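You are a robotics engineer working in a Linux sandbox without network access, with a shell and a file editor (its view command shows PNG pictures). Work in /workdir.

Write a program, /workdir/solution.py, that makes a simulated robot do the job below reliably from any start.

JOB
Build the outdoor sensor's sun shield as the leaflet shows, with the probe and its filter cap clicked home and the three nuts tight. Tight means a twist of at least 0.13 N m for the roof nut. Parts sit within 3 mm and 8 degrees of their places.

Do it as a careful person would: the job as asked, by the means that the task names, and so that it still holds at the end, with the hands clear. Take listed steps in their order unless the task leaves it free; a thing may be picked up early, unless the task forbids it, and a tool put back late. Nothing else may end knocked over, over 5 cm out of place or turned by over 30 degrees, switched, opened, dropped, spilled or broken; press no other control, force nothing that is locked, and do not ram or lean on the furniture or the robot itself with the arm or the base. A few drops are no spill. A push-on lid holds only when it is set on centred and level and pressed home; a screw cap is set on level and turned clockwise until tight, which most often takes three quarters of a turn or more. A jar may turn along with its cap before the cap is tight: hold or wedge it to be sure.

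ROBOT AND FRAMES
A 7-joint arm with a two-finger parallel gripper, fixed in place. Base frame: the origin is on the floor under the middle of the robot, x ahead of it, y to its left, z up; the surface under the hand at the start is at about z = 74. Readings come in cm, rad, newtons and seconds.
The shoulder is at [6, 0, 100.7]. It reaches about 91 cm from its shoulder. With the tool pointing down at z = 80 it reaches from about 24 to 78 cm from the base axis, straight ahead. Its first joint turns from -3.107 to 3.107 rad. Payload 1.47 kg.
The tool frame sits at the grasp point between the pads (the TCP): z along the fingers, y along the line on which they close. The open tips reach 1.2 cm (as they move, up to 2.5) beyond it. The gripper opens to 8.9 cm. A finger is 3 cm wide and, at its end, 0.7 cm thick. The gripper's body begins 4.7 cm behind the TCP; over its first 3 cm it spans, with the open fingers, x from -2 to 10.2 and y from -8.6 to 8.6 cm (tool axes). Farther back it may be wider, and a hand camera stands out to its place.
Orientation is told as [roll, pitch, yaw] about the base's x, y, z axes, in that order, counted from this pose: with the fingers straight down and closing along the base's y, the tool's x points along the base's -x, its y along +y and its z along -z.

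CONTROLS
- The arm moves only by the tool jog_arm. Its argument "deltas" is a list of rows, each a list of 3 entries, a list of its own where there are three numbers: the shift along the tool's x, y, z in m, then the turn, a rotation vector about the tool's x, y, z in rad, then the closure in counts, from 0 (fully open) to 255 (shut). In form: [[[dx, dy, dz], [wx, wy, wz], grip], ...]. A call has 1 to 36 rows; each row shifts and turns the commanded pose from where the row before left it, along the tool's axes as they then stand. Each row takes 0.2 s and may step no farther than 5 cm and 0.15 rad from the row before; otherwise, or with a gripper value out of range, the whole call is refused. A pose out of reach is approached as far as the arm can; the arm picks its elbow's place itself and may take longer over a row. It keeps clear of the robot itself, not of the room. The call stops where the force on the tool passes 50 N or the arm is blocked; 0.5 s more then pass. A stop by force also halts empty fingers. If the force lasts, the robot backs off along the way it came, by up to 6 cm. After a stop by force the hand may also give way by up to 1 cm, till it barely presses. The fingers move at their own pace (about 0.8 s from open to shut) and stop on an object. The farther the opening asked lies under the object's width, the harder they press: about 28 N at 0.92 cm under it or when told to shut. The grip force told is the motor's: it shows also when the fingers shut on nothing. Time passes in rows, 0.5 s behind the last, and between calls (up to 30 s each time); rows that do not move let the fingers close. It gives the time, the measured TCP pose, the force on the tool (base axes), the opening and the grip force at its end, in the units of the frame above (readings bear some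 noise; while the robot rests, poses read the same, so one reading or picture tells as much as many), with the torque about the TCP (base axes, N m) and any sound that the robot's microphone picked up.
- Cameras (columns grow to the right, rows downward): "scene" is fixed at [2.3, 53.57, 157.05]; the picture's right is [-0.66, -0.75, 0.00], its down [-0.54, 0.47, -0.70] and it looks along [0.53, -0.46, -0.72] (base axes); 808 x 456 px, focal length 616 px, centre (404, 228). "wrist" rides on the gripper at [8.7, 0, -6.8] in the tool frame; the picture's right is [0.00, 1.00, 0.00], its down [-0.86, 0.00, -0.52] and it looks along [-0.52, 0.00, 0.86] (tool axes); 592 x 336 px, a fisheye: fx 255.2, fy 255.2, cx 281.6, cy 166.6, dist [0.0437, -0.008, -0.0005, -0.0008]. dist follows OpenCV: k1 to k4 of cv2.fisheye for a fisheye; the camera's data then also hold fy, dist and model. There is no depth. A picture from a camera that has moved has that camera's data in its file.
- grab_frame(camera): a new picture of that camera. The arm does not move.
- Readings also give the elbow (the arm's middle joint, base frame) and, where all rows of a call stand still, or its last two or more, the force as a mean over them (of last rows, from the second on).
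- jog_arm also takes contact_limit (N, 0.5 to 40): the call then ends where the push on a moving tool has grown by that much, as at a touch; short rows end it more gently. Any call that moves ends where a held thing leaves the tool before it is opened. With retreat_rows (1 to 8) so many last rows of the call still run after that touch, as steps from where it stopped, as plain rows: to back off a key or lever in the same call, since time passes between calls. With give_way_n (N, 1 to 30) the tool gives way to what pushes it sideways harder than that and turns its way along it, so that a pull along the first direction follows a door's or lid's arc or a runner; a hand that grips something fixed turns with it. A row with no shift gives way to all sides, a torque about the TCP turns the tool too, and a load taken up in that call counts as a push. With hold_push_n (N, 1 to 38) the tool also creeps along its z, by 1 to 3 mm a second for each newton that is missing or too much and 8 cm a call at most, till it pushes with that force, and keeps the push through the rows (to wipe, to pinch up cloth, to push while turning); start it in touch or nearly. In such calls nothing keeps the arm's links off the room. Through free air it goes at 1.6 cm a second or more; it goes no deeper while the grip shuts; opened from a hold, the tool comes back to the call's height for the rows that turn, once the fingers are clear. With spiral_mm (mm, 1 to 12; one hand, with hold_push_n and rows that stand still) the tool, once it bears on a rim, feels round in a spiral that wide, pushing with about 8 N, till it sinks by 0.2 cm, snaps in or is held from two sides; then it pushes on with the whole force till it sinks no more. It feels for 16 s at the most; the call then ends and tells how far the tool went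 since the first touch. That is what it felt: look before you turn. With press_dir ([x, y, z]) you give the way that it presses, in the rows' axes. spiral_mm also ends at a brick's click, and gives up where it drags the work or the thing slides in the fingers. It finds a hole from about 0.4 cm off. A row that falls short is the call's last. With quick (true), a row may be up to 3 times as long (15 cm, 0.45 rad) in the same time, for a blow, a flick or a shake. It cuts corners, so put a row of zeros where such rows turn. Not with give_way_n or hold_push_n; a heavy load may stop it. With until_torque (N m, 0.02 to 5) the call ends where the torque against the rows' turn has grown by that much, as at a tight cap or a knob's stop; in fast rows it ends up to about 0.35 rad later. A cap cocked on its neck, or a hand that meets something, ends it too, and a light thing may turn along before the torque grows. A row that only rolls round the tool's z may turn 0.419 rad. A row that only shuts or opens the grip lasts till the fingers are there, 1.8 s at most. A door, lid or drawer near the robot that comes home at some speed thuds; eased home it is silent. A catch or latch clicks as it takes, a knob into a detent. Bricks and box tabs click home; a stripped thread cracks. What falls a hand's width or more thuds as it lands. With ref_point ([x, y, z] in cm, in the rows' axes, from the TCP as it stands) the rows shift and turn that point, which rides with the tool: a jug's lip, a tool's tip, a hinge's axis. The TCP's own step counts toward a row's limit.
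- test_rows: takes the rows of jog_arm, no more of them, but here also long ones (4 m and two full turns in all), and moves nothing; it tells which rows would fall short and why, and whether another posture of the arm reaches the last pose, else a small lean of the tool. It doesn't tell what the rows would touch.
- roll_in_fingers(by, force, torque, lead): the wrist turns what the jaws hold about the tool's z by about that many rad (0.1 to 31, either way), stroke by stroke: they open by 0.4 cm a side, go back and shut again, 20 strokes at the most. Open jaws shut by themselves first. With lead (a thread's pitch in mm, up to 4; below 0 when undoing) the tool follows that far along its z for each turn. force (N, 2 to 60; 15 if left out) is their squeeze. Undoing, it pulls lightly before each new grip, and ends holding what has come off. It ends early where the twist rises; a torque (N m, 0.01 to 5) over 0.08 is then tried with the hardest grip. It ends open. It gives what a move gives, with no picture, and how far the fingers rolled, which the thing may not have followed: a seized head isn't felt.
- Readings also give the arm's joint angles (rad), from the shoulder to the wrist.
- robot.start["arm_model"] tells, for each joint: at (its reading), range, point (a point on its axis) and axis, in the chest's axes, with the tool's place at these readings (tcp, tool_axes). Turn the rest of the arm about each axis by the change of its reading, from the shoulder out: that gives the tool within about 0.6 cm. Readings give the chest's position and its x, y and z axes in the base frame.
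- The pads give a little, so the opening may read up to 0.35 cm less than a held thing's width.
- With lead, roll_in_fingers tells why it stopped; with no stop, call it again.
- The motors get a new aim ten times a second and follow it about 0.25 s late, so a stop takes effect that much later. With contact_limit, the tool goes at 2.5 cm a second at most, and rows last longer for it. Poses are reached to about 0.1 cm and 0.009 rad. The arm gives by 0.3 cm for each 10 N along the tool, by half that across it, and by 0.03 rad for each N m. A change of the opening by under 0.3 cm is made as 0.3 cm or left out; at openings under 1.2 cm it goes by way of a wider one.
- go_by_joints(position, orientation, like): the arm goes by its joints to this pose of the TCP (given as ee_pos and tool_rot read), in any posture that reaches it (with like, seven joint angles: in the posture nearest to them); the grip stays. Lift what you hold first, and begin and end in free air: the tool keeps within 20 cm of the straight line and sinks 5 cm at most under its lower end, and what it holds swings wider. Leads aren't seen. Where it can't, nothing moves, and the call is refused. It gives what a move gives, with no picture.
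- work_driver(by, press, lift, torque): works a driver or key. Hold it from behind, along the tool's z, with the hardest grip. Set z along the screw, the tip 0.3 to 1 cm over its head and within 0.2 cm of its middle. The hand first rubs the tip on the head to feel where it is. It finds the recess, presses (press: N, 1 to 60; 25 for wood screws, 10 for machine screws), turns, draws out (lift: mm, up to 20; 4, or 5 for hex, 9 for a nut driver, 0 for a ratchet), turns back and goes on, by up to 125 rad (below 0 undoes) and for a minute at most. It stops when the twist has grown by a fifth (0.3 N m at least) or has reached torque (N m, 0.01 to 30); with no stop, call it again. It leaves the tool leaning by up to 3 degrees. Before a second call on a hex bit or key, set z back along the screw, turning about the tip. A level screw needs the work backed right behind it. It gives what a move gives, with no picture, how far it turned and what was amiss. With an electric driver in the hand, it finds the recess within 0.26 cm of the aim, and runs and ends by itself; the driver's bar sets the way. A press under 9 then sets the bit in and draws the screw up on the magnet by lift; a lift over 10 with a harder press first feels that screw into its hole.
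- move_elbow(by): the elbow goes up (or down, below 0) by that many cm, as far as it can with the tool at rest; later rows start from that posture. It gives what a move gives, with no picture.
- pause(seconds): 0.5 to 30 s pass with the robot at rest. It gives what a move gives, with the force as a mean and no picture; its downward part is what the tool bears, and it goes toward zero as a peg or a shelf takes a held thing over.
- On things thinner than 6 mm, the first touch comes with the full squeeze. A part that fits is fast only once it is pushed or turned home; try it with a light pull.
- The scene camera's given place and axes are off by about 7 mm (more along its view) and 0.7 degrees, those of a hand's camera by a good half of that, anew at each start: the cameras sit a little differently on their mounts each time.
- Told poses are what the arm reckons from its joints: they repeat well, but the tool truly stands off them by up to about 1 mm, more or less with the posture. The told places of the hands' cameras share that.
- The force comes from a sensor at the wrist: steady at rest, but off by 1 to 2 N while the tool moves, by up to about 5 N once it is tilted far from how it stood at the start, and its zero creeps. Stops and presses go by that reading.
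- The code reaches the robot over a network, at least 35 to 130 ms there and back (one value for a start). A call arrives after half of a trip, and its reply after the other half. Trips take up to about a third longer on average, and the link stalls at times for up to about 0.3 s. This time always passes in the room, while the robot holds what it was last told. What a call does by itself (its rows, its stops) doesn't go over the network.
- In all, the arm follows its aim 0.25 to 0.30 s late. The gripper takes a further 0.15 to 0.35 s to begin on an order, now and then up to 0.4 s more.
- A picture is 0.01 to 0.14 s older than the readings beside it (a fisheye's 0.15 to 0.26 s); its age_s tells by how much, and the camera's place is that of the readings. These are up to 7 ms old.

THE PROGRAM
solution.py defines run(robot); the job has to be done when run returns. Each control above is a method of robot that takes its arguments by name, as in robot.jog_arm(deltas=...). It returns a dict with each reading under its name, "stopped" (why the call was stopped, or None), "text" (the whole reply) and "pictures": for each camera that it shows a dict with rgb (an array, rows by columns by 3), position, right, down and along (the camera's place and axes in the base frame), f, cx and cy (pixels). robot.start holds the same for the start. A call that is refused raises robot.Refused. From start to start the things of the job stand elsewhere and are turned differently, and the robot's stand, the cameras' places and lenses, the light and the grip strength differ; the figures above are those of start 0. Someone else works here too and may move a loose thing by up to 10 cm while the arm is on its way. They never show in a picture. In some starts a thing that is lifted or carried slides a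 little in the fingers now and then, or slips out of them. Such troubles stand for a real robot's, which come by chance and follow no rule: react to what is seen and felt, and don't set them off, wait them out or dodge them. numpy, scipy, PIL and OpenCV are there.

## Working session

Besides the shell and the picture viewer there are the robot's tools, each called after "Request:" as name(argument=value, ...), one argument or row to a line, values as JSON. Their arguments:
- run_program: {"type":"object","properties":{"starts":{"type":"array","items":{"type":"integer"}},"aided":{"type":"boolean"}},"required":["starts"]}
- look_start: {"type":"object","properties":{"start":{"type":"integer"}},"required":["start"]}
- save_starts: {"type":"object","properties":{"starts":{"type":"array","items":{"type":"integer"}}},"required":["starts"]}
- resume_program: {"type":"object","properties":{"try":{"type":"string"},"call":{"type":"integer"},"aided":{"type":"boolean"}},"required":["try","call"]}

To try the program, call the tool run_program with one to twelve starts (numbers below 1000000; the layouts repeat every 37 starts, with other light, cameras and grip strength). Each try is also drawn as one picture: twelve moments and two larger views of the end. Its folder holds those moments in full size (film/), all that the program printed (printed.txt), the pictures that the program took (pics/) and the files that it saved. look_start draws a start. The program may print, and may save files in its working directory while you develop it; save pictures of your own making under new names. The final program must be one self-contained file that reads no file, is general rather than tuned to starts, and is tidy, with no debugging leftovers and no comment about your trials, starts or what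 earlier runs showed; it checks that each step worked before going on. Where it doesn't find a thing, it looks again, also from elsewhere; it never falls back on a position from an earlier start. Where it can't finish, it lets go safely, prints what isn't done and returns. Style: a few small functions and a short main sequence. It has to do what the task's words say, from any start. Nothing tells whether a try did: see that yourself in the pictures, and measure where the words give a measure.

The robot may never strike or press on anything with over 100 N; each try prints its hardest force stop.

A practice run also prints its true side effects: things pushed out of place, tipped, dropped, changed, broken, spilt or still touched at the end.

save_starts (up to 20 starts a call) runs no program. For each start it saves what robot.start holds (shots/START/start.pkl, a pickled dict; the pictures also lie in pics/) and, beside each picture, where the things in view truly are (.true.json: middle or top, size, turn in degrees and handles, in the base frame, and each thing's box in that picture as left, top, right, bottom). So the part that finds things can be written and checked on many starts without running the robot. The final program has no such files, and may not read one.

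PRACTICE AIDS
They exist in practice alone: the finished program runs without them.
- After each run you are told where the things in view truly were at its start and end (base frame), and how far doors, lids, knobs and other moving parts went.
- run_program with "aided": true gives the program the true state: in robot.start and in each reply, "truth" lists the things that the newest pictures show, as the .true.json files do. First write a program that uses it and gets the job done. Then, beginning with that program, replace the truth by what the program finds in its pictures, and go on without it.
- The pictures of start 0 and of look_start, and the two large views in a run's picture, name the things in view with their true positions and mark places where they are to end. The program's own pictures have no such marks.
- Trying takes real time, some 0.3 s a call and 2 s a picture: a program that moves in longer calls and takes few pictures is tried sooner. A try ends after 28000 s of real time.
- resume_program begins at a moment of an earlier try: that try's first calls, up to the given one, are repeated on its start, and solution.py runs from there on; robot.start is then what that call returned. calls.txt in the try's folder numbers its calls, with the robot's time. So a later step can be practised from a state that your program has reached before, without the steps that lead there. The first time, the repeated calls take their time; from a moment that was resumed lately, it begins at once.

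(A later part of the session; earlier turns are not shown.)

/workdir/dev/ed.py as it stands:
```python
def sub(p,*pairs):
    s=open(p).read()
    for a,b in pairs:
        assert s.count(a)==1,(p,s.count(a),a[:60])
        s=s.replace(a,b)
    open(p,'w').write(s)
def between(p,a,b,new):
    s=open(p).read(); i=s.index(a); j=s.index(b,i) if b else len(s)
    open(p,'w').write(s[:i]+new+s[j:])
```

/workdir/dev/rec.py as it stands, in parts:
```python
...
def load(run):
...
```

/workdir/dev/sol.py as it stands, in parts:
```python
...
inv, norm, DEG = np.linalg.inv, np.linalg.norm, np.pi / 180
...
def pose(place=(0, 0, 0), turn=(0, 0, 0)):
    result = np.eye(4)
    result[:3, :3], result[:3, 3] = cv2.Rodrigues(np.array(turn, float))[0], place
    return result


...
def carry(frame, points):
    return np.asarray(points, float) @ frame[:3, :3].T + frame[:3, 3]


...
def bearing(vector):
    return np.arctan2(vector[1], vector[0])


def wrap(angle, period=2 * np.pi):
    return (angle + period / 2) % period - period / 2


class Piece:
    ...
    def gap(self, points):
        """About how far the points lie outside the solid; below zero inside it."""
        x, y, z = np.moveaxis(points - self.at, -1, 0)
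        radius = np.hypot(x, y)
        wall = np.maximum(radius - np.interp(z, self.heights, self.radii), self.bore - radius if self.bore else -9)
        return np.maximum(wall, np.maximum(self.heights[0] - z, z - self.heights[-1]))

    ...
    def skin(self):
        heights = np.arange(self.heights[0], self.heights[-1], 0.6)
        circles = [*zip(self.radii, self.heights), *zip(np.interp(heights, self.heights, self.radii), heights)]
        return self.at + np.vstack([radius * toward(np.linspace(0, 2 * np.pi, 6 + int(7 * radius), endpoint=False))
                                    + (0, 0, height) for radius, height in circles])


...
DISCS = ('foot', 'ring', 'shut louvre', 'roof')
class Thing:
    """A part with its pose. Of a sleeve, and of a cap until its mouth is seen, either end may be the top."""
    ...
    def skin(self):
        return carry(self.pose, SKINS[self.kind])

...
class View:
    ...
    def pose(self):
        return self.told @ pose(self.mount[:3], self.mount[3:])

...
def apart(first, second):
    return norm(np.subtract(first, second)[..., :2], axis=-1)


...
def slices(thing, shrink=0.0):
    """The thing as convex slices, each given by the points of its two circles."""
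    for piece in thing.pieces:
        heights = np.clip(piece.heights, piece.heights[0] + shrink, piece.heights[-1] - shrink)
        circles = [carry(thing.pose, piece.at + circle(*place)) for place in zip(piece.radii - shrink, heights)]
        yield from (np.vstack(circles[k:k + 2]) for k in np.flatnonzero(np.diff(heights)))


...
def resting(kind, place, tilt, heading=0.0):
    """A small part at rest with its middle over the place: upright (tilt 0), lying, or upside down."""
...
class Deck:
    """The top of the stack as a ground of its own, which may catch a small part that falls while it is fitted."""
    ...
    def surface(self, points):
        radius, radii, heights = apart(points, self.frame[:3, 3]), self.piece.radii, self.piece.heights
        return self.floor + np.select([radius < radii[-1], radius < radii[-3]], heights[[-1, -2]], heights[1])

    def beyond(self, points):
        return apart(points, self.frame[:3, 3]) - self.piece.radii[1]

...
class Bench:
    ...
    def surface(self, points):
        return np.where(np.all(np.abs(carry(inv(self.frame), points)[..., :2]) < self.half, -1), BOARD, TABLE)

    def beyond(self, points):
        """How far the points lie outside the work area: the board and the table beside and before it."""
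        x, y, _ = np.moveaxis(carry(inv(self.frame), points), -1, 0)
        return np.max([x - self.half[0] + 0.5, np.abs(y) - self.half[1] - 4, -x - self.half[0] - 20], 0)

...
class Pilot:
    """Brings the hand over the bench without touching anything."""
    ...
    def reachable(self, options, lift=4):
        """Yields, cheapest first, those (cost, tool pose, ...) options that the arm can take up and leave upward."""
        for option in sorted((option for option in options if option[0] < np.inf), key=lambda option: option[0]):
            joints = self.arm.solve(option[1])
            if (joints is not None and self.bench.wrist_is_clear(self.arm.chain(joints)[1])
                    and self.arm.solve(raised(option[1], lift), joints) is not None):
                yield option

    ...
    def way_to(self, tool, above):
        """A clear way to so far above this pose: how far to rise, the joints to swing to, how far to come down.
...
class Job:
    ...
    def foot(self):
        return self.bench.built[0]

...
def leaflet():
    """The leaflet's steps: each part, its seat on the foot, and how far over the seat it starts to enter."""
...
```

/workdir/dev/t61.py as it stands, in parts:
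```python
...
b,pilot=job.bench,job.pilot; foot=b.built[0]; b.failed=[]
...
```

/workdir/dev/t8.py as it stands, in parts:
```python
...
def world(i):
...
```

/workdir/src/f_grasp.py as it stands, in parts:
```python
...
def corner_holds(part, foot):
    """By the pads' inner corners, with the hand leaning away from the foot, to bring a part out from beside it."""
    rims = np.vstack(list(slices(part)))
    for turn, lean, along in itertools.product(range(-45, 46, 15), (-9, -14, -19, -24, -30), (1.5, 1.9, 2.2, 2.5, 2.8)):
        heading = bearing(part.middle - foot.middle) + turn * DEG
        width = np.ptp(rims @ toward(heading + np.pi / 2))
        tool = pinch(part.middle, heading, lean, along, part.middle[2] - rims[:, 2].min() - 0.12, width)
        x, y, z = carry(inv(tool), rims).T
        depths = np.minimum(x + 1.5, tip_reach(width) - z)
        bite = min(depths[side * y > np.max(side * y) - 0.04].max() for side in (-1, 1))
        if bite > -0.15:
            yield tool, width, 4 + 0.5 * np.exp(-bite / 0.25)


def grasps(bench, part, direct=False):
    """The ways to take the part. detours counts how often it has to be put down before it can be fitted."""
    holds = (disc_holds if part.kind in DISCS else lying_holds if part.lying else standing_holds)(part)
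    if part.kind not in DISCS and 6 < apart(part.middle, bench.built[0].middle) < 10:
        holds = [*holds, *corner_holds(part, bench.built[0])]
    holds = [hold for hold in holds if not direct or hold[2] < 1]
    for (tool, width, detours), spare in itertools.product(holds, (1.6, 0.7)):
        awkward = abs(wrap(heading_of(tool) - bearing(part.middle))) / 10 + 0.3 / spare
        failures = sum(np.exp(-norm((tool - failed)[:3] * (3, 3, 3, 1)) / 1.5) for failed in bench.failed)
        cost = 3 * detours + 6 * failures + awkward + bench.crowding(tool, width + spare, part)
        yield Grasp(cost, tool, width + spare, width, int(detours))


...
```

Request:
run_program(
  starts=[73,55,200,201,202,204,205,206,207,208,209,210],
  aided=true,
)

```text
start 73: the program ran to its end; ended at 339 s after 178 calls; force stops 0; side effects: none; picture: runs/030_start73/film.png
truly, at the start (base frame, cm): shield foot middle [62.0, -5.0, 82.9], turned -90.0 degrees; louvre ring middle [59.0, 15.0, 76.2], turned -76.0 degrees; louvre ring middle [59.0, 28.7, 76.2], turned -122.0 degrees; louvre ring middle [72.5, 15.0, 76.2], turned -49.0 degrees; louvre ring middle [59.0, -25.0, 76.2], turned -99.0 degrees; louvre ring middle [59.0, -38.7, 76.2], turned -63.0 degrees; louvre ring middle [72.5, 28.7, 76.2], turned -138.0 degrees; shut louvre middle [72.5, -38.7, 76.2], turned -70.0 degrees; roof sleeve middle [55.5, 5.0, 75.9], turned -90.0 degrees; roof sleeve middle [51.2, -5.8, 74.9], turned -116.0 degrees; roof sleeve middle [65.5, 5.0, 75.9], turned -90.0 degrees; shield roof middle [72.5, -25.0, 76.2], turned -107.0 degrees; sensor probe middle [72.0, -15.0, 78.3], turned -90.0 degrees; filter cap middle [77.7, -15.3, 75.8], turned -95.0 degrees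; roof nut middle [55.5, -15.0, 76.1], turned -90.0 degrees; roof nut middle [60.5, -15.0, 76.1], turned -90.0 degrees
truly, at the end (base frame, cm): shield foot middle [62.0, -5.0, 82.9], turned -90.0 degrees; louvre ring middle [62.1, -5.0, 78.0], turned -91.0 degrees; louvre ring middle [59.0, 28.7, 76.2], turned -122.0 degrees; louvre ring middle [72.5, 15.0, 76.2], turned -49.0 degrees; louvre ring middle [59.0, -25.0, 76.2], turned -99.0 degrees; louvre ring middle [59.0, -38.7, 76.2], turned -63.0 degrees; louvre ring middle [72.5, 28.7, 76.2], turned -138.0 degrees; shut louvre middle [72.5, -38.7, 76.2], turned -70.0 degrees; roof sleeve middle [55.5, 5.0, 75.9], turned -90.0 degrees; roof sleeve middle [51.2, -5.8, 74.9], turned -116.0 degrees; roof sleeve middle [65.5, 5.0, 75.9], turned -90.0 degrees; shield roof middle [72.5, -25.0, 76.2], turned -107.0 degrees; sensor probe middle [62.0, -5.0, 80.1], turned -104.0 degrees; filter cap middle [62.0, -5.0, 83.1], turned 172.0 degrees; roof nut middle [55.5, -15.0, 76.1], turned -90.0 degrees; roof nut middle [60.5, -15.0, 76.1], turned -90.0 degrees
done 338.8

start 55: the program ran to its end; ended at 748 s after 286 calls; force stops 0; side effects: none; picture: runs/030_start55/film.png
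truly, at the start (base frame, cm): shield foot middle [57.0, -10.0, 82.9], turned -90.0 degrees; louvre ring middle [54.0, 10.0, 76.2], turned -76.0 degrees; louvre ring middle [54.0, 23.7, 76.2], turned -122.0 degrees; louvre ring middle [67.5, 10.0, 76.2], turned -49.0 degrees; louvre ring middle [54.0, -30.0, 76.2], turned -99.0 degrees; louvre ring middle [54.0, -43.7, 76.2], turned -63.0 degrees; louvre ring middle [67.5, 23.7, 76.2], turned -138.0 degrees; shut louvre middle [67.5, -43.7, 76.2], turned -70.0 degrees; roof sleeve middle [47.6, -5.2, 75.9], turned 91.0 degrees; roof sleeve middle [55.5, 0.0, 75.9], turned -90.0 degrees; roof sleeve middle [60.5, 0.0, 75.9], turned -90.0 degrees; shield roof middle [67.5, -30.0, 76.2], turned -107.0 degrees; sensor probe middle [67.0, -20.0, 78.3], turned -90.0 degrees; filter cap middle [71.0, -10.9, 75.8], turned -95.0 degrees; roof nut middle [46.2, 1.0, 75.1], turned -178.0 degrees; roof nut middle [55.5, -20.0, 76.1], turned -90.0 degrees
truly, at the end (base frame, cm): shield foot middle [57.4, -9.8, 82.9], turned -95.0 degrees; louvre ring middle [57.4, -9.7, 78.0], turned 145.0 degrees; louvre ring middle [54.0, 23.7, 76.2], turned -122.0 degrees; louvre ring middle [67.5, 10.0, 76.2], turned -49.0 degrees; louvre ring middle [54.0, -30.0, 76.2], turned -99.0 degrees; louvre ring middle [54.0, -43.7, 76.2], turned -63.0 degrees; louvre ring middle [67.5, 23.7, 76.2], turned -138.0 degrees; shut louvre middle [67.5, -43.7, 76.2], turned -70.0 degrees; roof sleeve middle [47.6, -5.2, 75.9], turned 91.0 degrees; roof sleeve middle [55.5, 0.0, 75.9], turned -90.0 degrees; roof sleeve middle [60.5, 0.0, 75.9], turned -90.0 degrees; shield roof middle [67.5, -30.0, 76.2], turned -107.0 degrees; sensor probe middle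 [57.4, -9.8, 80.1], turned -156.0 degrees; filter cap middle [57.4, -9.7, 83.1], turned -100.0 degrees; roof nut middle [46.2, 1.0, 75.1], turned -178.0 degrees; roof nut middle [55.5, -20.0, 76.1], turned -90.0 degrees
cap: the fingers cannot get at it; looking again
cap: the fingers cannot get at it; looking again
cap: the fingers cannot get at it; looking again
cap: the fingers cannot get at it; looking again
cap: the fingers cannot get at it; looking again
done 748.3

start 200: the program ran to its end; ended at 309 s after 172 calls; force stops 0; side effects: none; picture: runs/030_start200/film.png
truly, at the start (base frame, cm): shield foot middle [57.0, -10.0, 82.9], turned -90.0 degrees; louvre ring middle [54.0, 10.0, 76.2], turned -76.0 degrees; louvre ring middle [54.0, 23.7, 76.2], turned -122.0 degrees; louvre ring middle [67.5, 10.0, 76.2], turned -49.0 degrees; louvre ring middle [54.0, -30.0, 76.2], turned -99.0 degrees; louvre ring middle [54.0, -43.7, 76.2], turned -63.0 degrees; louvre ring middle [75.7, 28.2, 76.2], turned 73.0 degrees; shut louvre middle [67.5, -43.7, 76.2], turned -70.0 degrees; roof sleeve middle [46.4, -11.1, 74.9], turned 155.0 degrees; roof sleeve middle [55.5, 0.0, 75.9], turned -90.0 degrees; roof sleeve middle [60.5, 0.0, 75.9], turned -90.0 degrees; shield roof middle [67.5, -30.0, 76.2], turned -107.0 degrees; sensor probe middle [67.0, -20.0, 78.3], turned -90.0 degrees; filter cap middle [76.0, -14.2, 75.8], turned -82.0 degrees; roof nut middle [44.6, -13.8, 75.0], turned 179.0 degrees; roof nut middle [46.1, -6.6, 75.1], turned 91.0 degrees
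truly, at the end (base frame, cm): shield foot middle [57.0, -10.0, 82.9], turned -90.0 degrees; louvre ring middle [54.0, 10.0, 76.2], turned -76.0 degrees; louvre ring middle [54.0, 23.7, 76.2], turned -122.0 degrees; louvre ring middle [67.5, 10.0, 76.2], turned -49.0 degrees; louvre ring middle [57.1, -10.0, 78.0], turned -90.0 degrees; louvre ring middle [54.0, -43.7, 76.2], turned -63.0 degrees; louvre ring middle [75.7, 28.2, 76.2], turned 73.0 degrees; shut louvre middle [67.5, -43.7, 76.2], turned -70.0 degrees; roof sleeve middle [46.4, -11.1, 74.9], turned 155.0 degrees; roof sleeve middle [55.5, 0.0, 75.9], turned -90.0 degrees; roof sleeve middle [60.5, 0.0, 75.9], turned -90.0 degrees; shield roof middle [67.5, -30.0, 76.2], turned -107.0 degrees; sensor probe middle [57.0, -10.0, 80.1], turned -91.0 degrees; filter cap middle [57.0, -10.0, 83.1], turned 170.0 degrees; roof nut middle [44.6, -13.8, 75.0], turned 179.0 degrees; roof nut middle [46.1, -6.6, 75.1], turned 91.0 degrees
done 309.0

start 201: the program ran to its end; ended at 333 s after 188 calls; force stops 0; side effects: none; picture: runs/030_start201/film.png
truly, at the start (base frame, cm): shield foot middle [39.5, -47.7, 82.9], turned -135.0 degrees; louvre ring middle [51.5, -31.4, 76.2], turned -121.0 degrees; louvre ring middle [61.2, -21.7, 76.2], turned -167.0 degrees; louvre ring middle [61.1, -41.0, 76.2], turned -94.0 degrees; louvre ring middle [23.3, -59.7, 76.2], turned -144.0 degrees; louvre ring middle [13.6, -69.4, 76.2], turned -108.0 degrees; louvre ring middle [70.8, -31.3, 76.2], turned 177.0 degrees; shut louvre middle [23.1, -78.9, 76.2], turned -115.0 degrees; roof sleeve middle [32.3, -37.2, 74.6], turned 38.0 degrees; roof sleeve middle [45.5, -39.6, 75.9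], turned -135.0 degrees; roof sleeve middle [49.1, -43.1, 75.9], turned -135.0 degrees; shield roof middle [32.8, -69.2, 76.2], turned -152.0 degrees; sensor probe middle [39.5, -61.8, 78.3], turned -135.0 degrees; filter cap middle [41.0, -75.3, 75.8], turned 10.0 degrees; roof nut middle [29.5, -45.1, 76.1], turned -165.0 degrees; roof nut middle [31.4, -53.7, 76.1], turned -135.0 degrees
truly, at the end (base frame, cm): shield foot middle [39.5, -47.7, 82.9], turned -135.0 degrees; louvre ring middle [39.6, -47.7, 78.0], turned 105.0 degrees; louvre ring middle [61.2, -21.7, 76.2], turned -167.0 degrees; louvre ring middle [61.1, -41.0, 76.2], turned -94.0 degrees; louvre ring middle [23.3, -59.7, 76.2], turned -144.0 degrees; louvre ring middle [13.6, -69.4, 76.2], turned -108.0 degrees; louvre ring middle [70.8, -31.3, 76.2], turned 177.0 degrees; shut louvre middle [23.1, -78.9, 76.2], turned -115.0 degrees; roof sleeve middle [32.3, -37.2, 74.6], turned 38.0 degrees; roof sleeve middle [45.5, -39.6, 75.9], turned -135.0 degrees; roof sleeve middle [49.1, -43.1, 75.9], turned -135.0 degrees; shield roof middle [32.8, -69.2, 76.2], turned -152.0 degrees; sensor probe middle [39.5, -47.7, 80.1], turned -150.0 degrees; filter cap middle [39.5, -47.7, 83.1], turned 144.0 degrees; roof nut middle [29.5, -45.1, 76.1], turned -165.0 degrees; roof nut middle [31.4, -53.7, 76.1], turned -135.0 degrees
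done 332.7

start 202: the program ran to its end; ended at 462 s after 293 calls; force stops 0; side effects: none; picture: runs/030_start202/film.png
truly, at the start (base frame, cm): shield foot middle [57.0, -15.0, 82.9], turned -90.0 degrees; louvre ring middle [54.0, 5.0, 76.2], turned -76.0 degrees; louvre ring middle [54.0, 18.7, 76.2], turned -122.0 degrees; louvre ring middle [67.5, 5.0, 76.2], turned -49.0 degrees; louvre ring middle [54.0, -35.0, 76.2], turned -99.0 degrees; louvre ring middle [54.0, -48.7, 76.2], turned -63.0 degrees; louvre ring middle [67.5, 18.7, 76.2], turned -138.0 degrees; shut louvre middle [74.9, -50.6, 76.2], turned 97.0 degrees; roof sleeve middle [46.1, -6.1, 74.6], turned 88.0 degrees; roof sleeve middle [55.5, -5.0, 75.9], turned -90.0 degrees; roof sleeve middle [46.0, -18.6, 74.9], turned -46.0 degrees; shield roof middle [67.5, -35.0, 76.2], turned -107.0 degrees; sensor probe middle [67.0, -25.0, 78.3], turned -90.0 degrees; filter cap middle [71.9, -17.6, 75.8], turned -112.0 degrees; roof nut middle [46.2, -11.6, 75.1], turned -4.0 degrees; roof nut middle [55.5, -25.0, 76.1], turned -90.0 degrees
truly, at the end (base frame, cm): shield foot middle [57.1, -15.0, 82.9], turned -90.0 degrees; louvre ring middle [54.0, 5.0, 76.2], turned -76.0 degrees; louvre ring middle [54.0, 18.7, 76.2], turned -122.0 degrees; louvre ring middle [70.5, 5.2, 76.2], turned -48.0 degrees; louvre ring middle [57.1, -14.9, 78.0], turned -91.0 degrees; louvre ring middle [54.0, -48.7, 76.2], turned -63.0 degrees; louvre ring middle [67.5, 18.7, 76.2], turned -138.0 degrees; shut louvre middle [74.9, -50.6, 76.2], turned 97.0 degrees; roof sleeve middle [46.1, -6.1, 74.6], turned 88.0 degrees; roof sleeve middle [55.5, -5.0, 75.9], turned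 -90.0 degrees; roof sleeve middle [46.0, -18.6, 74.9], turned -46.0 degrees; shield roof middle [67.5, -35.0, 76.2], turned -107.0 degrees; sensor probe middle [57.1, -15.0, 80.1], turned 15.0 degrees; filter cap middle [57.1, -15.0, 83.1], turned 155.0 degrees; roof nut middle [46.2, -11.6, 75.1], turned -4.0 degrees; roof nut middle [55.5, -25.0, 76.1], turned -90.0 degrees
done 461.4

start 204: the program ran to its end; ended at 353 s after 171 calls; force stops 0; side effects: none; picture: runs/030_start204/film.png
truly, at the start (base frame, cm): shield foot middle [62.0, -15.0, 82.9], turned -90.0 degrees; louvre ring middle [59.0, 5.0, 76.2], turned -76.0 degrees; louvre ring middle [59.0, 18.7, 76.2], turned -122.0 degrees; louvre ring middle [72.5, 5.0, 76.2], turned -49.0 degrees; louvre ring middle [59.0, -35.0, 76.2], turned -99.0 degrees; louvre ring middle [59.0, -48.7, 76.2], turned -63.0 degrees; louvre ring middle [72.5, 18.7, 76.2], turned -138.0 degrees; shut louvre middle [72.5, -48.7, 76.2], turned -70.0 degrees; roof sleeve middle [55.5, -5.0, 75.9], turned -90.0 degrees; roof sleeve middle [60.5, -5.0, 75.9], turned -90.0 degrees; roof sleeve middle [65.5, -5.0, 75.9], turned -90.0 degrees; shield roof middle [72.5, -35.0, 76.2], turned -107.0 degrees; sensor probe middle [72.0, -25.0, 78.3], turned -90.0 degrees; filter cap middle [71.6, -20.5, 75.8], turned 64.0 degrees; roof nut middle [55.5, -25.0, 76.1], turned -90.0 degrees; roof nut middle [51.1, -23.9, 75.1], turned -6.0 degrees
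truly, at the end (base frame, cm): shield foot middle [62.0, -15.0, 82.9], turned -90.0 degrees; louvre ring middle [59.0, 5.0, 76.2], turned -76.0 degrees; louvre ring middle [59.0, 18.7, 76.2], turned -122.0 degrees; louvre ring middle [72.5, 5.0, 76.2], turned -49.0 degrees; louvre ring middle [62.0, -15.0, 78.0], turned -89.0 degrees; louvre ring middle [59.0, -48.7, 76.2], turned -63.0 degrees; louvre ring middle [72.5, 18.7, 76.2], turned -138.0 degrees; shut louvre middle [72.5, -48.7, 76.2], turned -70.0 degrees; roof sleeve middle [55.5, -5.0, 75.9], turned -90.0 degrees; roof sleeve middle [60.5, -5.0, 75.9], turned -90.0 degrees; roof sleeve middle [65.5, -5.0, 75.9], turned -90.0 degrees; shield roof middle [72.5, -35.0, 76.2], turned -107.0 degrees; sensor probe middle [62.0, -15.0, 80.1], turned -105.0 degrees; filter cap middle [62.0, -15.0, 83.1], turned -154.0 degrees; roof nut middle [55.5, -25.0, 76.1], turned -90.0 degrees; roof nut middle [51.1, -23.9, 75.1], turned -6.0 degrees
done 353.0

start 205: the program ran to its end; ended at 295 s after 158 calls; force stops 0; side effects: none; picture: runs/030_start205/film.png
truly, at the start (base frame, cm): shield foot middle [57.0, -5.0, 82.9], turned -90.0 degrees; louvre ring middle [54.0, 15.0, 76.2], turned -76.0 degrees; louvre ring middle [54.0, 28.7, 76.2], turned -122.0 degrees; louvre ring middle [67.5, 15.0, 76.2], turned -49.0 degrees; louvre ring middle [54.0, -25.0, 76.2], turned -99.0 degrees; louvre ring middle [54.0, -38.7, 76.2], turned -63.0 degrees; louvre ring middle [67.5, 28.7, 76.2], turned -138.0 degrees; shut louvre middle [67.5, -38.7, 76.2], turned -70.0 degrees; roof sleeve middle [45.1, -8.0, 74.6], turned 96.0 degrees; roof sleeve middle [46.4, -14.1, 74.9],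 turned -157.0 degrees; roof sleeve middle [60.5, 5.0, 75.9], turned -90.0 degrees; shield roof middle [67.5, -25.0, 76.2], turned -107.0 degrees; sensor probe middle [67.0, -15.0, 78.3], turned -90.0 degrees; filter cap middle [75.5, -10.9, 75.8], turned 67.0 degrees; roof nut middle [50.5, -15.0, 76.1], turned -90.0 degrees; roof nut middle [55.5, -15.0, 76.1], turned -90.0 degrees
truly, at the end (base frame, cm): shield foot middle [57.0, -5.0, 82.9], turned -90.0 degrees; louvre ring middle [54.0, 15.0, 76.2], turned -76.0 degrees; louvre ring middle [54.0, 28.7, 76.2], turned -122.0 degrees; louvre ring middle [67.5, 15.0, 76.2], turned -49.0 degrees; louvre ring middle [57.0, -4.9, 78.0], turned -90.0 degrees; louvre ring middle [54.0, -38.7, 76.2], turned -63.0 degrees; louvre ring middle [67.5, 28.7, 76.2], turned -138.0 degrees; shut louvre middle [67.5, -38.7, 76.2], turned -70.0 degrees; roof sleeve middle [45.1, -8.0, 74.6], turned 96.0 degrees; roof sleeve middle [46.4, -14.1, 74.9], turned -157.0 degrees; roof sleeve middle [60.5, 5.0, 75.9], turned -90.0 degrees; shield roof middle [67.5, -25.0, 76.2], turned -107.0 degrees; sensor probe middle [57.0, -5.0, 80.1], turned 15.0 degrees; filter cap middle [57.0, -5.0, 83.1], turned 153.0 degrees; roof nut middle [50.5, -15.0, 76.1], turned -90.0 degrees; roof nut middle [55.5, -15.0, 76.1], turned -90.0 degrees
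done 294.5

start 206: the program ran to its end; ended at 339 s after 200 calls; force stops 0; side effects: none; picture: runs/030_start206/film.png
truly, at the start (base frame, cm): shield foot middle [57.0, -15.0, 82.9], turned -90.0 degrees; louvre ring middle [54.0, 5.0, 76.2], turned -76.0 degrees; louvre ring middle [54.0, 18.7, 76.2], turned -122.0 degrees; louvre ring middle [67.5, 5.0, 76.2], turned -49.0 degrees; louvre ring middle [54.0, -35.0, 76.2], turned -99.0 degrees; louvre ring middle [54.0, -48.7, 76.2], turned -63.0 degrees; louvre ring middle [67.5, 18.7, 76.2], turned -138.0 degrees; shut louvre middle [67.5, -48.7, 76.2], turned -70.0 degrees; roof sleeve middle [50.5, -5.0, 75.9], turned -90.0 degrees; roof sleeve middle [55.5, -5.0, 75.9], turned -90.0 degrees; roof sleeve middle [46.0, -17.1, 74.9], turned -100.0 degrees; shield roof middle [67.5, -35.0, 76.2], turned -107.0 degrees; sensor probe middle [67.0, -25.0, 78.3], turned -90.0 degrees; filter cap middle [75.4, -20.4, 75.8], turned 51.0 degrees; roof nut middle [50.5, -25.0, 76.1], turned -90.0 degrees; roof nut middle [48.6, -20.5, 76.1], turned -104.0 degrees
truly, at the end (base frame, cm): shield foot middle [57.0, -15.0, 82.9], turned -90.0 degrees; louvre ring middle [54.0, 5.0, 76.2], turned -76.0 degrees; louvre ring middle [54.0, 18.7, 76.2], turned -122.0 degrees; louvre ring middle [67.5, 5.0, 76.2], turned -49.0 degrees; louvre ring middle [57.0, -14.9, 78.0], turned -90.0 degrees; louvre ring middle [54.0, -48.7, 76.2], turned -63.0 degrees; louvre ring middle [67.5, 18.7, 76.2], turned -138.0 degrees; shut louvre middle [67.5, -48.7, 76.2], turned -70.0 degrees; roof sleeve middle [50.5, -5.0, 75.9], turned -90.0 degrees; roof sleeve middle [55.5, -5.0, 75.9],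 turned -90.0 degrees; roof sleeve middle [46.0, -17.1, 74.9], turned -100.0 degrees; shield roof middle [67.5, -35.0, 76.2], turned -107.0 degrees; sensor probe middle [57.0, -15.0, 80.1], turned -92.0 degrees; filter cap middle [57.0, -15.0, 83.1], turned -162.0 degrees; roof nut middle [50.5, -25.0, 76.1], turned -90.0 degrees; roof nut middle [48.6, -20.5, 76.1], turned -104.0 degrees
done 338.7

start 207: the program ran to its end; ended at 298 s after 147 calls; force stops 0; side effects: none; picture: runs/030_start207/film.png
truly, at the start (base frame, cm): shield foot middle [62.0, -5.0, 82.9], turned -90.0 degrees; louvre ring middle [59.0, 15.0, 76.2], turned -76.0 degrees; louvre ring middle [59.0, 28.7, 76.2], turned -122.0 degrees; louvre ring middle [72.5, 15.0, 76.2], turned -49.0 degrees; louvre ring middle [59.0, -25.0, 76.2], turned -99.0 degrees; louvre ring middle [59.0, -38.7, 76.2], turned -63.0 degrees; louvre ring middle [72.5, 28.7, 76.2], turned -138.0 degrees; shut louvre middle [72.5, -38.7, 76.2], turned -70.0 degrees; roof sleeve middle [49.7, 0.6, 74.6], turned 94.0 degrees; roof sleeve middle [60.5, 5.0, 75.9], turned -90.0 degrees; roof sleeve middle [65.5, 5.0, 75.9], turned -90.0 degrees; shield roof middle [72.5, -25.0, 76.2], turned -107.0 degrees; sensor probe middle [72.0, -15.0, 78.3], turned -90.0 degrees; filter cap middle [80.9, -6.8, 75.8], turned -137.0 degrees; roof nut middle [55.5, -15.0, 76.1], turned -90.0 degrees; roof nut middle [51.2, -13.0, 75.1], turned 61.0 degrees
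truly, at the end (base frame, cm): shield foot middle [62.0, -5.0, 82.9], turned -90.0 degrees; louvre ring middle [59.0, 15.0, 76.2], turned -76.0 degrees; louvre ring middle [59.0, 28.7, 76.2], turned -122.0 degrees; louvre ring middle [72.5, 15.0, 76.2], turned -49.0 degrees; louvre ring middle [62.1, -5.0, 78.0], turned -90.0 degrees; louvre ring middle [59.0, -38.7, 76.2], turned -63.0 degrees; louvre ring middle [72.5, 28.7, 76.2], turned -138.0 degrees; shut louvre middle [72.5, -38.7, 76.2], turned -70.0 degrees; roof sleeve middle [49.7, 0.6, 74.6], turned 94.0 degrees; roof sleeve middle [60.5, 5.0, 75.9], turned -90.0 degrees; roof sleeve middle [65.5, 5.0, 75.9], turned -90.0 degrees; shield roof middle [72.5, -25.0, 76.2], turned -107.0 degrees; sensor probe middle [62.0, -5.0, 80.1], turned -91.0 degrees; filter cap middle [62.0, -5.0, 83.1], turned 179.0 degrees; roof nut middle [55.5, -15.0, 76.1], turned -90.0 degrees; roof nut middle [51.2, -13.0, 75.1], turned 61.0 degrees
done 297.8

start 208: the program ran to its end; ended at 448 s after 247 calls; force stops 0; side effects: none; picture: runs/030_start208/film.png
truly, at the start (base frame, cm): shield foot middle [57.0, 0.0, 82.9], turned -90.0 degrees; louvre ring middle [54.0, 20.0, 76.2], turned -76.0 degrees; louvre ring middle [54.0, 33.7, 76.2], turned -122.0 degrees; louvre ring middle [67.5, 20.0, 76.2], turned -49.0 degrees; louvre ring middle [54.0, -20.0, 76.2], turned -99.0 degrees; louvre ring middle [54.0, -33.7, 76.2], turned -63.0 degrees; louvre ring middle [67.5, 33.7, 76.2], turned -138.0 degrees; shut louvre middle [74.4, -36.1, 76.2], turned 179.0 degrees; roof sleeve middle [50.5, 10.0, 75.9], turned -90.0 degrees; roof sleeve middle [55.5, 10.0, 75.9], turned -90.0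 degrees; roof sleeve middle [60.5, 10.0, 75.9], turned -90.0 degrees; shield roof middle [67.5, -20.0, 76.2], turned -107.0 degrees; sensor probe middle [67.0, -10.0, 78.3], turned -90.0 degrees; filter cap middle [73.8, 4.3, 75.8], turned 64.0 degrees; roof nut middle [46.0, -9.9, 75.1], turned -30.0 degrees; roof nut middle [55.5, -10.0, 76.1], turned -90.0 degrees
truly, at the end (base frame, cm): shield foot middle [57.0, 0.0, 82.9], turned -90.0 degrees; louvre ring middle [54.0, 20.0, 76.2], turned -76.0 degrees; louvre ring middle [54.0, 33.7, 76.2], turned -122.0 degrees; louvre ring middle [70.4, 19.2, 76.2], turned -50.0 degrees; louvre ring middle [57.0, -0.1, 78.0], turned -91.0 degrees; louvre ring middle [54.0, -33.7, 76.2], turned -63.0 degrees; louvre ring middle [67.5, 33.7, 76.2], turned -138.0 degrees; shut louvre middle [74.4, -36.1, 76.2], turned 179.0 degrees; roof sleeve middle [50.5, 10.0, 75.9], turned -90.0 degrees; roof sleeve middle [55.5, 10.0, 75.9], turned -90.0 degrees; roof sleeve middle [60.5, 10.0, 75.9], turned -98.0 degrees; shield roof middle [67.5, -20.0, 76.2], turned -107.0 degrees; sensor probe middle [57.0, 0.0, 80.1], turned 15.0 degrees; filter cap middle [57.0, 0.0, 83.1], turned -155.0 degrees; roof nut middle [46.0, -9.9, 75.1], turned -30.0 degrees; roof nut middle [55.5, -10.0, 76.1], turned -90.0 degrees
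done 447.7

start 209: the program ran to its end; ended at 898 s after 333 calls; force stops 0; side effects: none; picture: runs/030_start209/film.png
truly, at the start (base frame, cm): shield foot middle [57.0, -10.0, 82.9], turned -90.0 degrees; louvre ring middle [54.0, 10.0, 76.2], turned -76.0 degrees; louvre ring middle [54.0, 23.7, 76.2], turned -122.0 degrees; louvre ring middle [67.5, 10.0, 76.2], turned -49.0 degrees; louvre ring middle [54.0, -30.0, 76.2], turned -99.0 degrees; louvre ring middle [54.0, -43.7, 76.2], turned -63.0 degrees; louvre ring middle [67.5, 23.7, 76.2], turned -138.0 degrees; shut louvre middle [67.5, -43.7, 76.2], turned -70.0 degrees; roof sleeve middle [46.2, -14.9, 74.9], turned -23.0 degrees; roof sleeve middle [55.5, 0.0, 75.9], turned -90.0 degrees; roof sleeve middle [60.5, 0.0, 75.9], turned -90.0 degrees; shield roof middle [67.5, -30.0, 76.2], turned -107.0 degrees; sensor probe middle [67.0, -20.0, 78.3], turned -90.0 degrees; filter cap middle [77.2, -11.0, 75.8], turned -63.0 degrees; roof nut middle [50.5, -20.0, 76.1], turned -90.0 degrees; roof nut middle [55.5, -20.0, 76.1], turned -90.0 degrees
truly, at the end (base frame, cm): shield foot middle [56.9, -10.0, 82.9], turned -91.0 degrees; louvre ring middle [54.0, 10.0, 76.2], turned -76.0 degrees; louvre ring middle [54.0, 23.7, 76.2], turned -122.0 degrees; louvre ring middle [67.5, 10.0, 76.2], turned -49.0 degrees; louvre ring middle [54.0, -30.0, 76.2], turned -99.0 degrees; louvre ring middle [54.0, -43.7, 76.2], turned -63.0 degrees; louvre ring middle [67.5, 23.7, 76.2], turned -138.0 degrees; shut louvre middle [67.5, -43.7, 76.2], turned -70.0 degrees; roof sleeve middle [46.2, -14.9, 74.9], turned -23.0 degrees; roof sleeve middle [55.5, 0.0, 75.9],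 turned -90.0 degrees; roof sleeve middle [60.5, 0.0, 75.9], turned -90.0 degrees; shield roof middle [67.5, -30.0, 76.2], turned -107.0 degrees; sensor probe middle [56.9, -10.0, 80.1], turned -135.0 degrees; filter cap middle [58.6, -11.6, 77.6], turned -44.0 degrees; roof nut middle [50.5, -20.0, 76.1], turned -90.0 degrees; roof nut middle [55.5, -20.0, 76.1], turned -90.0 degrees
cap: the fingers cannot get at it; looking again
cap: the fingers cannot get at it; looking again
cap: the fingers cannot get at it; looking again
cap: the fingers cannot get at it; looking again
cap: the fingers cannot get at it; looking again
TimeoutError: wall clock guard

start 210: the program ran to its end; ended at 641 s after 317 calls; force stops 0; side effects: none; picture: runs/030_start210/film.png
truly, at the start (base frame, cm): shield foot middle [57.0, -20.0, 82.9], turned -90.0 degrees; louvre ring middle [54.0, 0.0, 76.2], turned -76.0 degrees; louvre ring middle [54.0, 13.7, 76.2], turned -122.0 degrees; louvre ring middle [67.5, 0.0, 76.2], turned -49.0 degrees; louvre ring middle [54.0, -40.0, 76.2], turned -99.0 degrees; louvre ring middle [54.0, -53.7, 76.2], turned -63.0 degrees; louvre ring middle [67.5, 13.7, 76.2], turned -138.0 degrees; shut louvre middle [67.5, -53.7, 76.2], turned -70.0 degrees; roof sleeve middle [50.5, -10.0, 75.9], turned -90.0 degrees; roof sleeve middle [46.3, -11.5, 74.9], turned 66.0 degrees; roof sleeve middle [60.5, -10.0, 75.9], turned -90.0 degrees; shield roof middle [67.5, -40.0, 76.2], turned -107.0 degrees; sensor probe middle [67.0, -30.0, 78.3], turned -90.0 degrees; filter cap middle [76.5, -13.0, 75.8], turned 25.0 degrees; roof nut middle [50.5, -30.0, 76.1], turned -90.0 degrees; roof nut middle [55.5, -30.0, 76.1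], turned -90.0 degrees
truly, at the end (base frame, cm): shield foot middle [56.6, -19.9, 82.9], turned -94.0 degrees; louvre ring middle [56.6, -20.0, 78.0], turned -94.0 degrees; louvre ring middle [54.0, 13.7, 76.2], turned -122.0 degrees; louvre ring middle [67.5, 0.0, 76.2], turned -49.0 degrees; louvre ring middle [54.0, -40.0, 76.2], turned -99.0 degrees; louvre ring middle [54.0, -53.7, 76.2], turned -63.0 degrees; louvre ring middle [67.5, 13.7, 76.2], turned -138.0 degrees; shut louvre middle [67.5, -53.7, 76.2], turned -70.0 degrees; roof sleeve middle [50.5, -10.0, 75.9], turned -90.0 degrees; roof sleeve middle [46.3, -11.5, 74.9], turned 66.0 degrees; roof sleeve middle [60.5, -10.0, 75.9], turned -90.0 degrees; shield roof middle [67.5, -40.0, 76.2], turned -107.0 degrees; sensor probe middle [56.6, -19.9, 80.1], turned 76.0 degrees; filter cap middle [56.6, -19.9, 83.1], turned -162.0 degrees; roof nut middle [50.5, -30.0, 76.1], turned -90.0 degrees; roof nut middle [55.5, -30.0, 76.1], turned -90.0 degrees
probe: the fingers cannot get at it; looking again
done 640.7
```

```bash
cd /workdir; cat /tmp/dryA.txt | cut -c1-130; for s in 55 200 201 202 204 205 206 207 208 209 210; do echo == $s; grep -E '!!|Error|GiveUp|crack|leant|   X|   T \[\(.( probe|er cap)' runs/030_start$s/log.txt | cut -c1-170 | uniq; done
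```

```text
36 428 0 32s put[270.  15.] put[60. 15.] put[ 0. 15.] (no nut)
0 426 0 26s put[30.  0.] put[30. 25.] put[210.   0.] (no nut)
1 370 0 27s (no nut)
2 386 0 26s put[210.  15.] (no nut)
3 389 0 23s put[210.  15.] (no nut)
4 406 0 28s put[210.   0.] put[210.  15.] (no nut)
5 409 0 32s put[30.  0.] put[ 0. 35.] (no nut)
6 430 0 36s put[210.   0.] put[60. 15.] put[ 0. 15.] (no nut)
7 451 0 39s put[90.  0.] put[120.  15.] put[240.  35.] put[60. 15.] (no nut)
8 387 0 27s put[210.  15.] (no nut)
9 407 0 36s put[270.  15.] put[210.  15.] (no nut)
10 406 0 34s put[30.  0.] put[210.  15.] (no nut)
11 430 0 35s put[120.   0.] put[120.  25.] put[270.  15.] (no nut)
12 425 0 33s put[270.  25.] put[60. 25.] put[270.  15.] (no nut)
13 430 0 32s put[150.  15.] put[210.  35.] put[ 0. 45.] (no nut)
14 410 0 31s put[210.  15.] put[180.  15.] (no nut)
15 444 0 42s put[210.   0.] put[-60.  15.] put[210.  15.] put[ 0. 60.] (no nut)
16 451 0 32s put[240.  45.] put[-30.  25.] put[180.  45.] put[240.  15.] (no nut)
17 437 0 31s put[-60.   0.] put[240.  45.] put[240.   0.] (no nut)
18 407 0 29s put[270.   0.] put[210.  15.] (no nut)
19 436 0 34s put[240.   0.] put[240.  35.] put[60. 15.] (no nut)
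20 429 0 28s put[210.   0.] put[210.  15.] put[90. 45.] (no nut)
21 395 0 32s put[-30.  25.] (no nut)
22 452 0 30s put[30. 15.] put[60. 15.] put[ 0. 15.] put[ 0. 45.] (no nut)
23 384 0 31s put[210.  15.] (no nut)
24 406 0 32s put[270.  15.] put[210.  15.] (no nut)
25 413 0 31s put[240.  35.] put[270.  15.] (no nut)
26 407 0 27s put[ 0. 35.] put[270.   0.] (no nut)
27 489 0 45s put[-60.   0.] put[-60.  25.] put[240.  35.] put[60. 15.] put[180. -25.] put[240.  60.] (no nut)
28 434 0 39s put[ 0. 45.] put[30.  0.] put[270.  60.] (no nut)
29 429 0 30s put[-30.   0.] put[-60.  25.] put[ 0. 15.] (no nut)
30 448 0 27s put[-30.  15.] put[60. 15.] put[ 0. 15.] put[240.   0.] (no nut)
31 406 0 27s put[270.   0.] put[210.  15.] (no nut)
32 403 0 28s put[90. 15.] put[210.  25.] (no nut)
33 418 0 32s put[240.  35.] put[150.  15.] (no nut)
34 404 0 27s put[30.  0.] put[240.  15.] (no nut)
35 426 0 26s put[270.   0.] put[210.  15.] put[270.   0.] (no nut)
== 55
   X slip cap 12 [54.4  -8.02 97.86]
   T [('er cap', [56.6, -8.1, 77.9], -179.0, 0)]
   X sees [(array([56.62, -8.02, 77.94]), array([0., 0., 1.]))] foot [56.96 -9.9  76.48]
   !! cap: the fingers cannot get at it; looking again
   X built
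== 200
   X built
== 201
   X built
== 202
   X built
== 204
   X built
== 205
   X built
== 206
   X built
== 207
   X built
== 208
   X slip cap 12 [54.43  1.85 97.7 ]
   T [('er cap', [63.1, 8.1, 75.8], -81.0, 89)]
   X sees [(array([63.19,  8.16, 75.8 ]), array([0.97, 0.24, 0.  ]))] foot [57.09  0.18 76.3 ]
   X built
== 209
   X slip probe 5 [55.   -9.6  88.73]
   T [(' probe', [50.7, -12.7, 76.5], 147.0, 112)]
   X sees [(array([ 50.66, -12.53,  76.34]), array([-0.73, -0.57, -0.37]))] foot [56.85 -9.75 76.45]
   X slip cap 0 [ 55.06 -10.03  85.68]
   T [('er cap', [58.6, -11.6, 77.6], -44.0, 89)]
   X sees [(array([ 58.61, -11.5 ,  77.72]), array([ 0.7 ,  0.72, -0.  ]))] foot [56.9  -9.82 76.57]
   !! cap: the fingers cannot get at it; looking again
    if time.time()>s.end: raise TimeoutError('wall clock guard')
TimeoutError: wall clock guard
== 210
   X slip probe 5 [ 54.84 -19.45  88.81]
   T [(' probe', [57.7, -23.0, 77.5], -116.0, 90)]
   X sees [(array([ 57.65, -22.98,  77.16]), array([-0.9 ,  0.44,  0.01]))] foot [ 56.61 -19.9   76.41]
   !! probe: the fingers cannot get at it; looking again
   X slip cap 5 [ 54.33 -19.45  90.77]
   T [('er cap', [64.4, -10.7, 75.8], 45.0, 89)]
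   X sees [(array([ 64.37, -10.73,  75.79]), array([-0.77,  0.64, -0.  ]))] foot [ 56.58 -19.91  76.46]
   X built
```

```bash
cd /workdir; grep -h '> me' runs/030_start*/log.txt; ls shots | tr '\n' ' '; echo; for s in 202 208; do echo == $s; python3 - <<E
import sys; sys.path.insert(0,'dev')
from rec import load
import numpy as np
R=load('030_start$s'); last=None; tcp=None
for n,(a,k,o) in enumerate(R):
    if isinstance(o,str): continue
    tcp=o.get('ee_pos',tcp)
    for t in o.get('truth',[]):
        if t['name']=='louvre ring' and 66<t['centre'][0]<72 and abs(t['centre'][1]-({202:5,208:20}[$s]))<3:
            cur=np.r_[t['centre'],t['yaw'],t['tilt']]
            if last is None or np.abs(cur-last).max()>0.09: print('  ',n,a,cur,tcp)
            last=cur
E
done
```

```text
   > me 27 []
   > me 33 []
   > me 27 []
   > me 7 []
   > me 9 []
   > me 14 []
   > me 32 []
   > me 18 ['over_seat@1']
   > me 25 ['over_seat@0', 'over_seat@1']
   > me 19 ['over_seat@0', 'over_seat@1']
   > me 18 ['over_seat@1']
   > me 36 []
0 1 10 11 12 13 14 15 16 17 18 19 2 20 21 22 23 24 25 26 27 28 29 3 30 31 32 33 34 35 36 37 38 39 4 40 44 45 46 47 5 55 6 65 68 7 73 8 9 
== 202
   0 start [ 67.5   5.   76.2 -49.    0. ] [37.9, 9.88, 110.31]
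   95 jog_arm [ 70.5   5.2  76.2 -48.    0. ] [65.16, -4.96, 90.76]
== 208
   0 start [ 67.5  20.   76.2 -49.    0. ] [40.55, -29.94, 108.43]
   108 jog_arm [ 67.6  20.   76.2 -49.    0. ] [71.53, 7.74, 81.56]
   109 grab_frame [ 68.   19.9  76.2 -49.    0. ] [71.53, 7.74, 81.56]
   110 jog_arm [ 70.4  19.2  76.2 -50.    0. ] [71.58, 7.82, 78.98]
```

```bash
cd /workdir; sed -n '/^#106 /,/^#111 /p' runs/030_start208/log.txt | cut -c1-150; cat > /tmp/e8.py <<'E'
import sys; sys.path.insert(0,'dev')
from ed import sub, between
sub('src/f_grasp.py',('''    """By the pads' inner corners, with the hand leaning away from the foot, to bring a part out from beside it."""
    rims = np.vstack(list(slices(part)))
    for turn, lean, along in itertools.product(range(-45, 46, 15), (-9, -14, -19, -24, -30), (1.5, 1.9, 2.2, 2.5, 2.8)):
''','''    """By the pads' corners, with the hand leaning away from the foot, to bring out a part that is close to it."""
    rims = np.vstack(list(slices(part)))
    steep = itertools.product(range(-45, 46, 15), (-9, -14, -19, -24, -30), (1.5, 1.9, 2.2, 2.5, 2.8))
    flat = itertools.product(range(110, 251, 10), (45, 60), (-0.6, -0.3, 0.1))
    for turn, lean, along in (*steep, *flat):
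'''),("if part.kind not in DISCS and 6 < apart(part.middle, bench.built[0].middle) < 10:","if part.kind not in DISCS and apart(part.middle, bench.built[0].middle) < 10:"))
E
python3 /tmp/e8.py; cat > dev/t85.py <<'E'
"""holds for a cap or probe on the foot"""
from h import *
from t8 import world
rng=np.random.default_rng(int(sys.argv[1])); np.set_printoptions(precision=1)
for i in range(16):
    arm,b=world(int(rng.integers(37))); pilot=Pilot(arm,b); foot=b.built[0]
    b.built[1:]=[Thing(k,foot.pose@s) for k,s,_ in leaflet()[:1]]; b.loose=[t for t in b.loose if t.kind not in('cap','probe')]; d=Deck(b.built)
    while True:
        p=d.frame[:3,3]+rng.uniform(-4.5,4.5,3)*(1,1,0); part=resting('cap',(*p[:2],float(d.surface(p))),rng.choice([0,np.pi/2,np.pi/2]),rng.uniform(0,6.3))
        if d.beyond(p)<-1.3 and min(pc.gap(carry(inv(t.pose),part.skin())).min() for t in b.built for pc in t.pieces)>0: break
    b.loose.append(part); t0=time.process_time(); g=next(pilot.reachable(grasps(b,part)),None)
    print('cap','lying' if part.lying else 'up','r %.1f at %.0f'%(apart(p,foot.middle),bearing(p-foot.middle)/DEG),'rel %.0f'%(wrap(bearing(part.axis)-bearing(p-foot.middle),np.pi)/DEG),g and ('cost %.1f det %d w %.1f lean %.0f'%(g.cost,g.detours,g.width,np.arcsin(g.tool[2,0])/DEG),pilot.way_to(g.tool,3.5) is not None),'%.0fs'%(time.process_time()-t0),flush=True)
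E
python3 -c "import sys; sys.path.insert(0,'dev'); import h"; (timeout 500 python3 dev/t85.py 1 > /tmp/a.txt 2>&1 & cd dev; timeout 500 python3 t61.py | cut -c1-120 > /tmp/b.txt 2>&1; wait); cat /tmp/a.txt /tmp/b.txt
```

```text
#106 jog follow<grip t206 170619 [72.19, 6.39, 86.7] F [0.0, -0.1, 0.1] w 3.19  
#107 go_ travel<hover<pick<over_seat t210 170632 [71.54, 7.73, 84.57] F [0.1, 0.1, 0.2] w 3.19  
#108 jog follow<travel<hover t212 170639 [71.53, 7.74, 81.56] F [0.2, -0.1, 0.4] w 3.19  
#109 pic hover<pick<over_seat<run
   > refit cap [71.58  8.12 75.81] 0.28 0.97
   > mouth 0.82 0.66
   > grasp 0.03 0 False -89.81
#110 jog follow<close_on<pick t214 170646 [71.58, 7.82, 78.98] F [0.2, -0.1, 0.1] w 3.19  
#111 jog follow<creep<close_on t215 170649 [71.55, 7.82, 78.55] F [0.4, -0.3, 0.0] w 3.19  
cap lying r 2.7 at 66 rel -52 ('cost 15.0 det 4 w 2.7 lean -14', True) 1s
cap lying r 2.3 at -69 rel 73 ('cost 15.7 det 4 w 2.7 lean -19', True) 1s
cap lying r 3.9 at -54 rel -59 ('cost 13.4 det 4 w 2.7 lean -14', True) 1s
cap lying r 3.2 at -127 rel -65 ('cost 14.7 det 4 w 2.3 lean -30', True) 1s
cap lying r 3.1 at -177 rel 30 ('cost 9.4 det 2 w 1.6 lean 58', True) 1s
cap lying r 2.7 at -58 rel -46 ('cost 14.4 det 4 w 2.6 lean -14', True) 1s
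cap lying r 2.4 at 134 rel 48 ('cost 16.5 det 4 w 2.3 lean -30', True) 1s
cap lying r 2.3 at -162 rel -61 ('cost 17.9 det 4 w 2.6 lean -19', True) 1s
cap lying r 2.5 at 34 rel 14 None 1s
cap lying r 3.1 at -27 rel 27 ('cost 15.2 det 4 w 2.6 lean -30', True) 1s
cap up r 3.8 at -62 rel 62 ('cost 1.6 det 0 w 1.6 lean 62', True) 1s
cap up r 2.6 at -139 rel -41 ('cost 1.8 det 0 w 1.6 lean 62', True) 2s
cap lying r 3.6 at 47 rel -11 ('cost 13.7 det 4 w 2.7 lean 60', True) 1s
cap up r 4.2 at -128 rel -52 ('cost 1.0 det 0 w 1.6 lean 62', True) 2s
cap up r 3.0 at -161 rel -19 ('cost 1.8 det 0 w 1.6 lean 62', True) 1s
cap lying r 4.1 at 103 rel 73 ('cost 9.2 det 2 w 2.2 lean 58', True) 1s
['foot', 'probe', 'cap', 'ring', 'ring', 'ring', 'ring', 'ring', 'ring', 'shut louvre', 'sleeve', 'sleeve', 'sleeve', 'r
nut -20 0 0 d 6.80 None
nut -20 180 0 d 6.80 None
nut -20 90 0 d 6.90 None
nut -20 90 25 d 7.05 None
nut -20 90 45 d 7.00 way True 4 cost 15.7 det 4 turn 45 lean -24 w 2.0/2.7 cov 0.14 mid x -1.41 z -0.34 gap 0.22 2.8s
nut -20 90 65 d 6.75 None
nut -20 90 90 d 6.80 None
nut -20 90 135 d 7.30 None
nut -20 90 180 d 6.90 None
nut 90 0 0 d 6.80 way True 4 cost 1.7 det 0 turn -2 lean -24 w 2.0/3.6 cov 0.25 mid x -0.66 z -0.32 gap 0.74 4.3s
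nut 90 180 0 d 6.80 way True 4 cost 14.0 det 4 turn 0 lean -30 w 2.0/3.6 cov 0.56 mid x -0.29 z 0.09 gap 0.64 2.9s
nut 90 90 0 d 6.90 way True 4 cost 4.3 det 1 turn 0 lean -30 w 2.0/3.6 cov 0.39 mid x -0.37 z -0.11 gap 0.71 2.6s
nut 90 90 25 d 7.05 way True 4 cost 5.7 det 1 turn 25 lean -30 w 2.0/2.7 cov 0.39 mid x -0.37 z -0.11 gap 0.30 2.5s
nut 90 90 45 d 7.00 way True 4 cost 14.6 det 4 turn 0 lean -24 w 2.7/4.3 cov 0.56 mid x -0.22 z 0.18 gap 0.40 2.6s
nut 90 90 65 d 6.75 way True 4 cost 14.6 det 4 turn 0 lean -24 w 2.7/4.3 cov 0.47 mid x -0.59 z 0.02 gap 0.54 2.5s
nut 90 90 90 d 6.80 way True 4 cost 13.5 det 4 turn 0 lean -30 w 2.2/3.8 cov 0.55 mid x -0.23 z 0.00 gap 0.65 2.5s
nut 90 90 135 d 7.30 way True 4 cost 13.6 det 4 turn 0 lean -24 w 2.7/4.3 cov 0.57 mid x -0.22 z 0.18 gap 0.69 2.7s
nut 90 90 180 d 6.90 way True 4 cost 13.9 det 4 turn 0 lean -30 w 2.0/3.6 cov 0.56 mid x -0.23 z 0.00 gap 0.70 2.4s
sleeve -20 0 0 d 6.45 None
sleeve -20 90 0 d 6.75 way True 5 cost 14.3 det 4 turn 0 lean -14 w 1.2/2.8 cov 0.20 mid x -1.33 z -0.21 gap 0.47 1.6s
sleeve -20 90 25 d 6.90 way True 5 cost 16.6 det 4 turn 0 lean -14 w 1.8/3.4 cov 0.26 mid x -1.04 z -0.14 gap 0.32 1.6s
sleeve -20 90 45 d 6.85 way True 5 cost 15.7 det 4 turn -0 lean -14 w 2.1/3.7 cov 0.22 mid x -1.33 z -0.21 gap 0.57 1.6s
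sleeve -20 90 65 d 6.70 way True 5 cost 15.1 det 4 turn 0 lean -14 w 2.1/3.7 cov 0.22 mid x -1.33 z -0.21 gap 0.42 1.7s
sleeve -20 90 90 d 6.40 None
sleeve 90 0 0 d 6.45 way True 4 cost 2.5 det 0 turn -2 lean -24 w 1.2/2.8 cov 0.28 mid x -0.68 z -0.27 gap 0.48 3.9s
sleeve 90 90 0 d 6.75 way True 5 cost 13.6 det 4 turn -180 lean 60 w 1.2/2.8 cov 0.24 mid x -0.78 z -0.28 gap 0.61 1.4s
sleeve 90 90 25 d 6.90 way True 4 cost 15.5 det 4 turn 170 lean 60 w 2.0/3.6 cov 0.40 mid x -1.13 z 0.33 gap 0.31 1.4s
sleeve 90 90 45 d 6.85 way True 4 cost 14.1 det 4 turn 180 lean 60 w 2.1/3.7 cov 0.50 mid x -1.13 z 0.33 gap 0.58 1.5s
sleeve 90 90 65 d 6.70 way True 4 cost 14.0 det 4 turn -180 lean 60 w 2.1/3.7 cov 0.48 mid x -1.13 z 0.33 gap 0.46 1.5s
sleeve 90 90 90 d 6.40 way True 4 cost 13.6 det 4 turn -180 lean 60 w 1.8/3.4 cov 0.40 mid x -0.78 z -0.28 gap 0.73 1.6s
```

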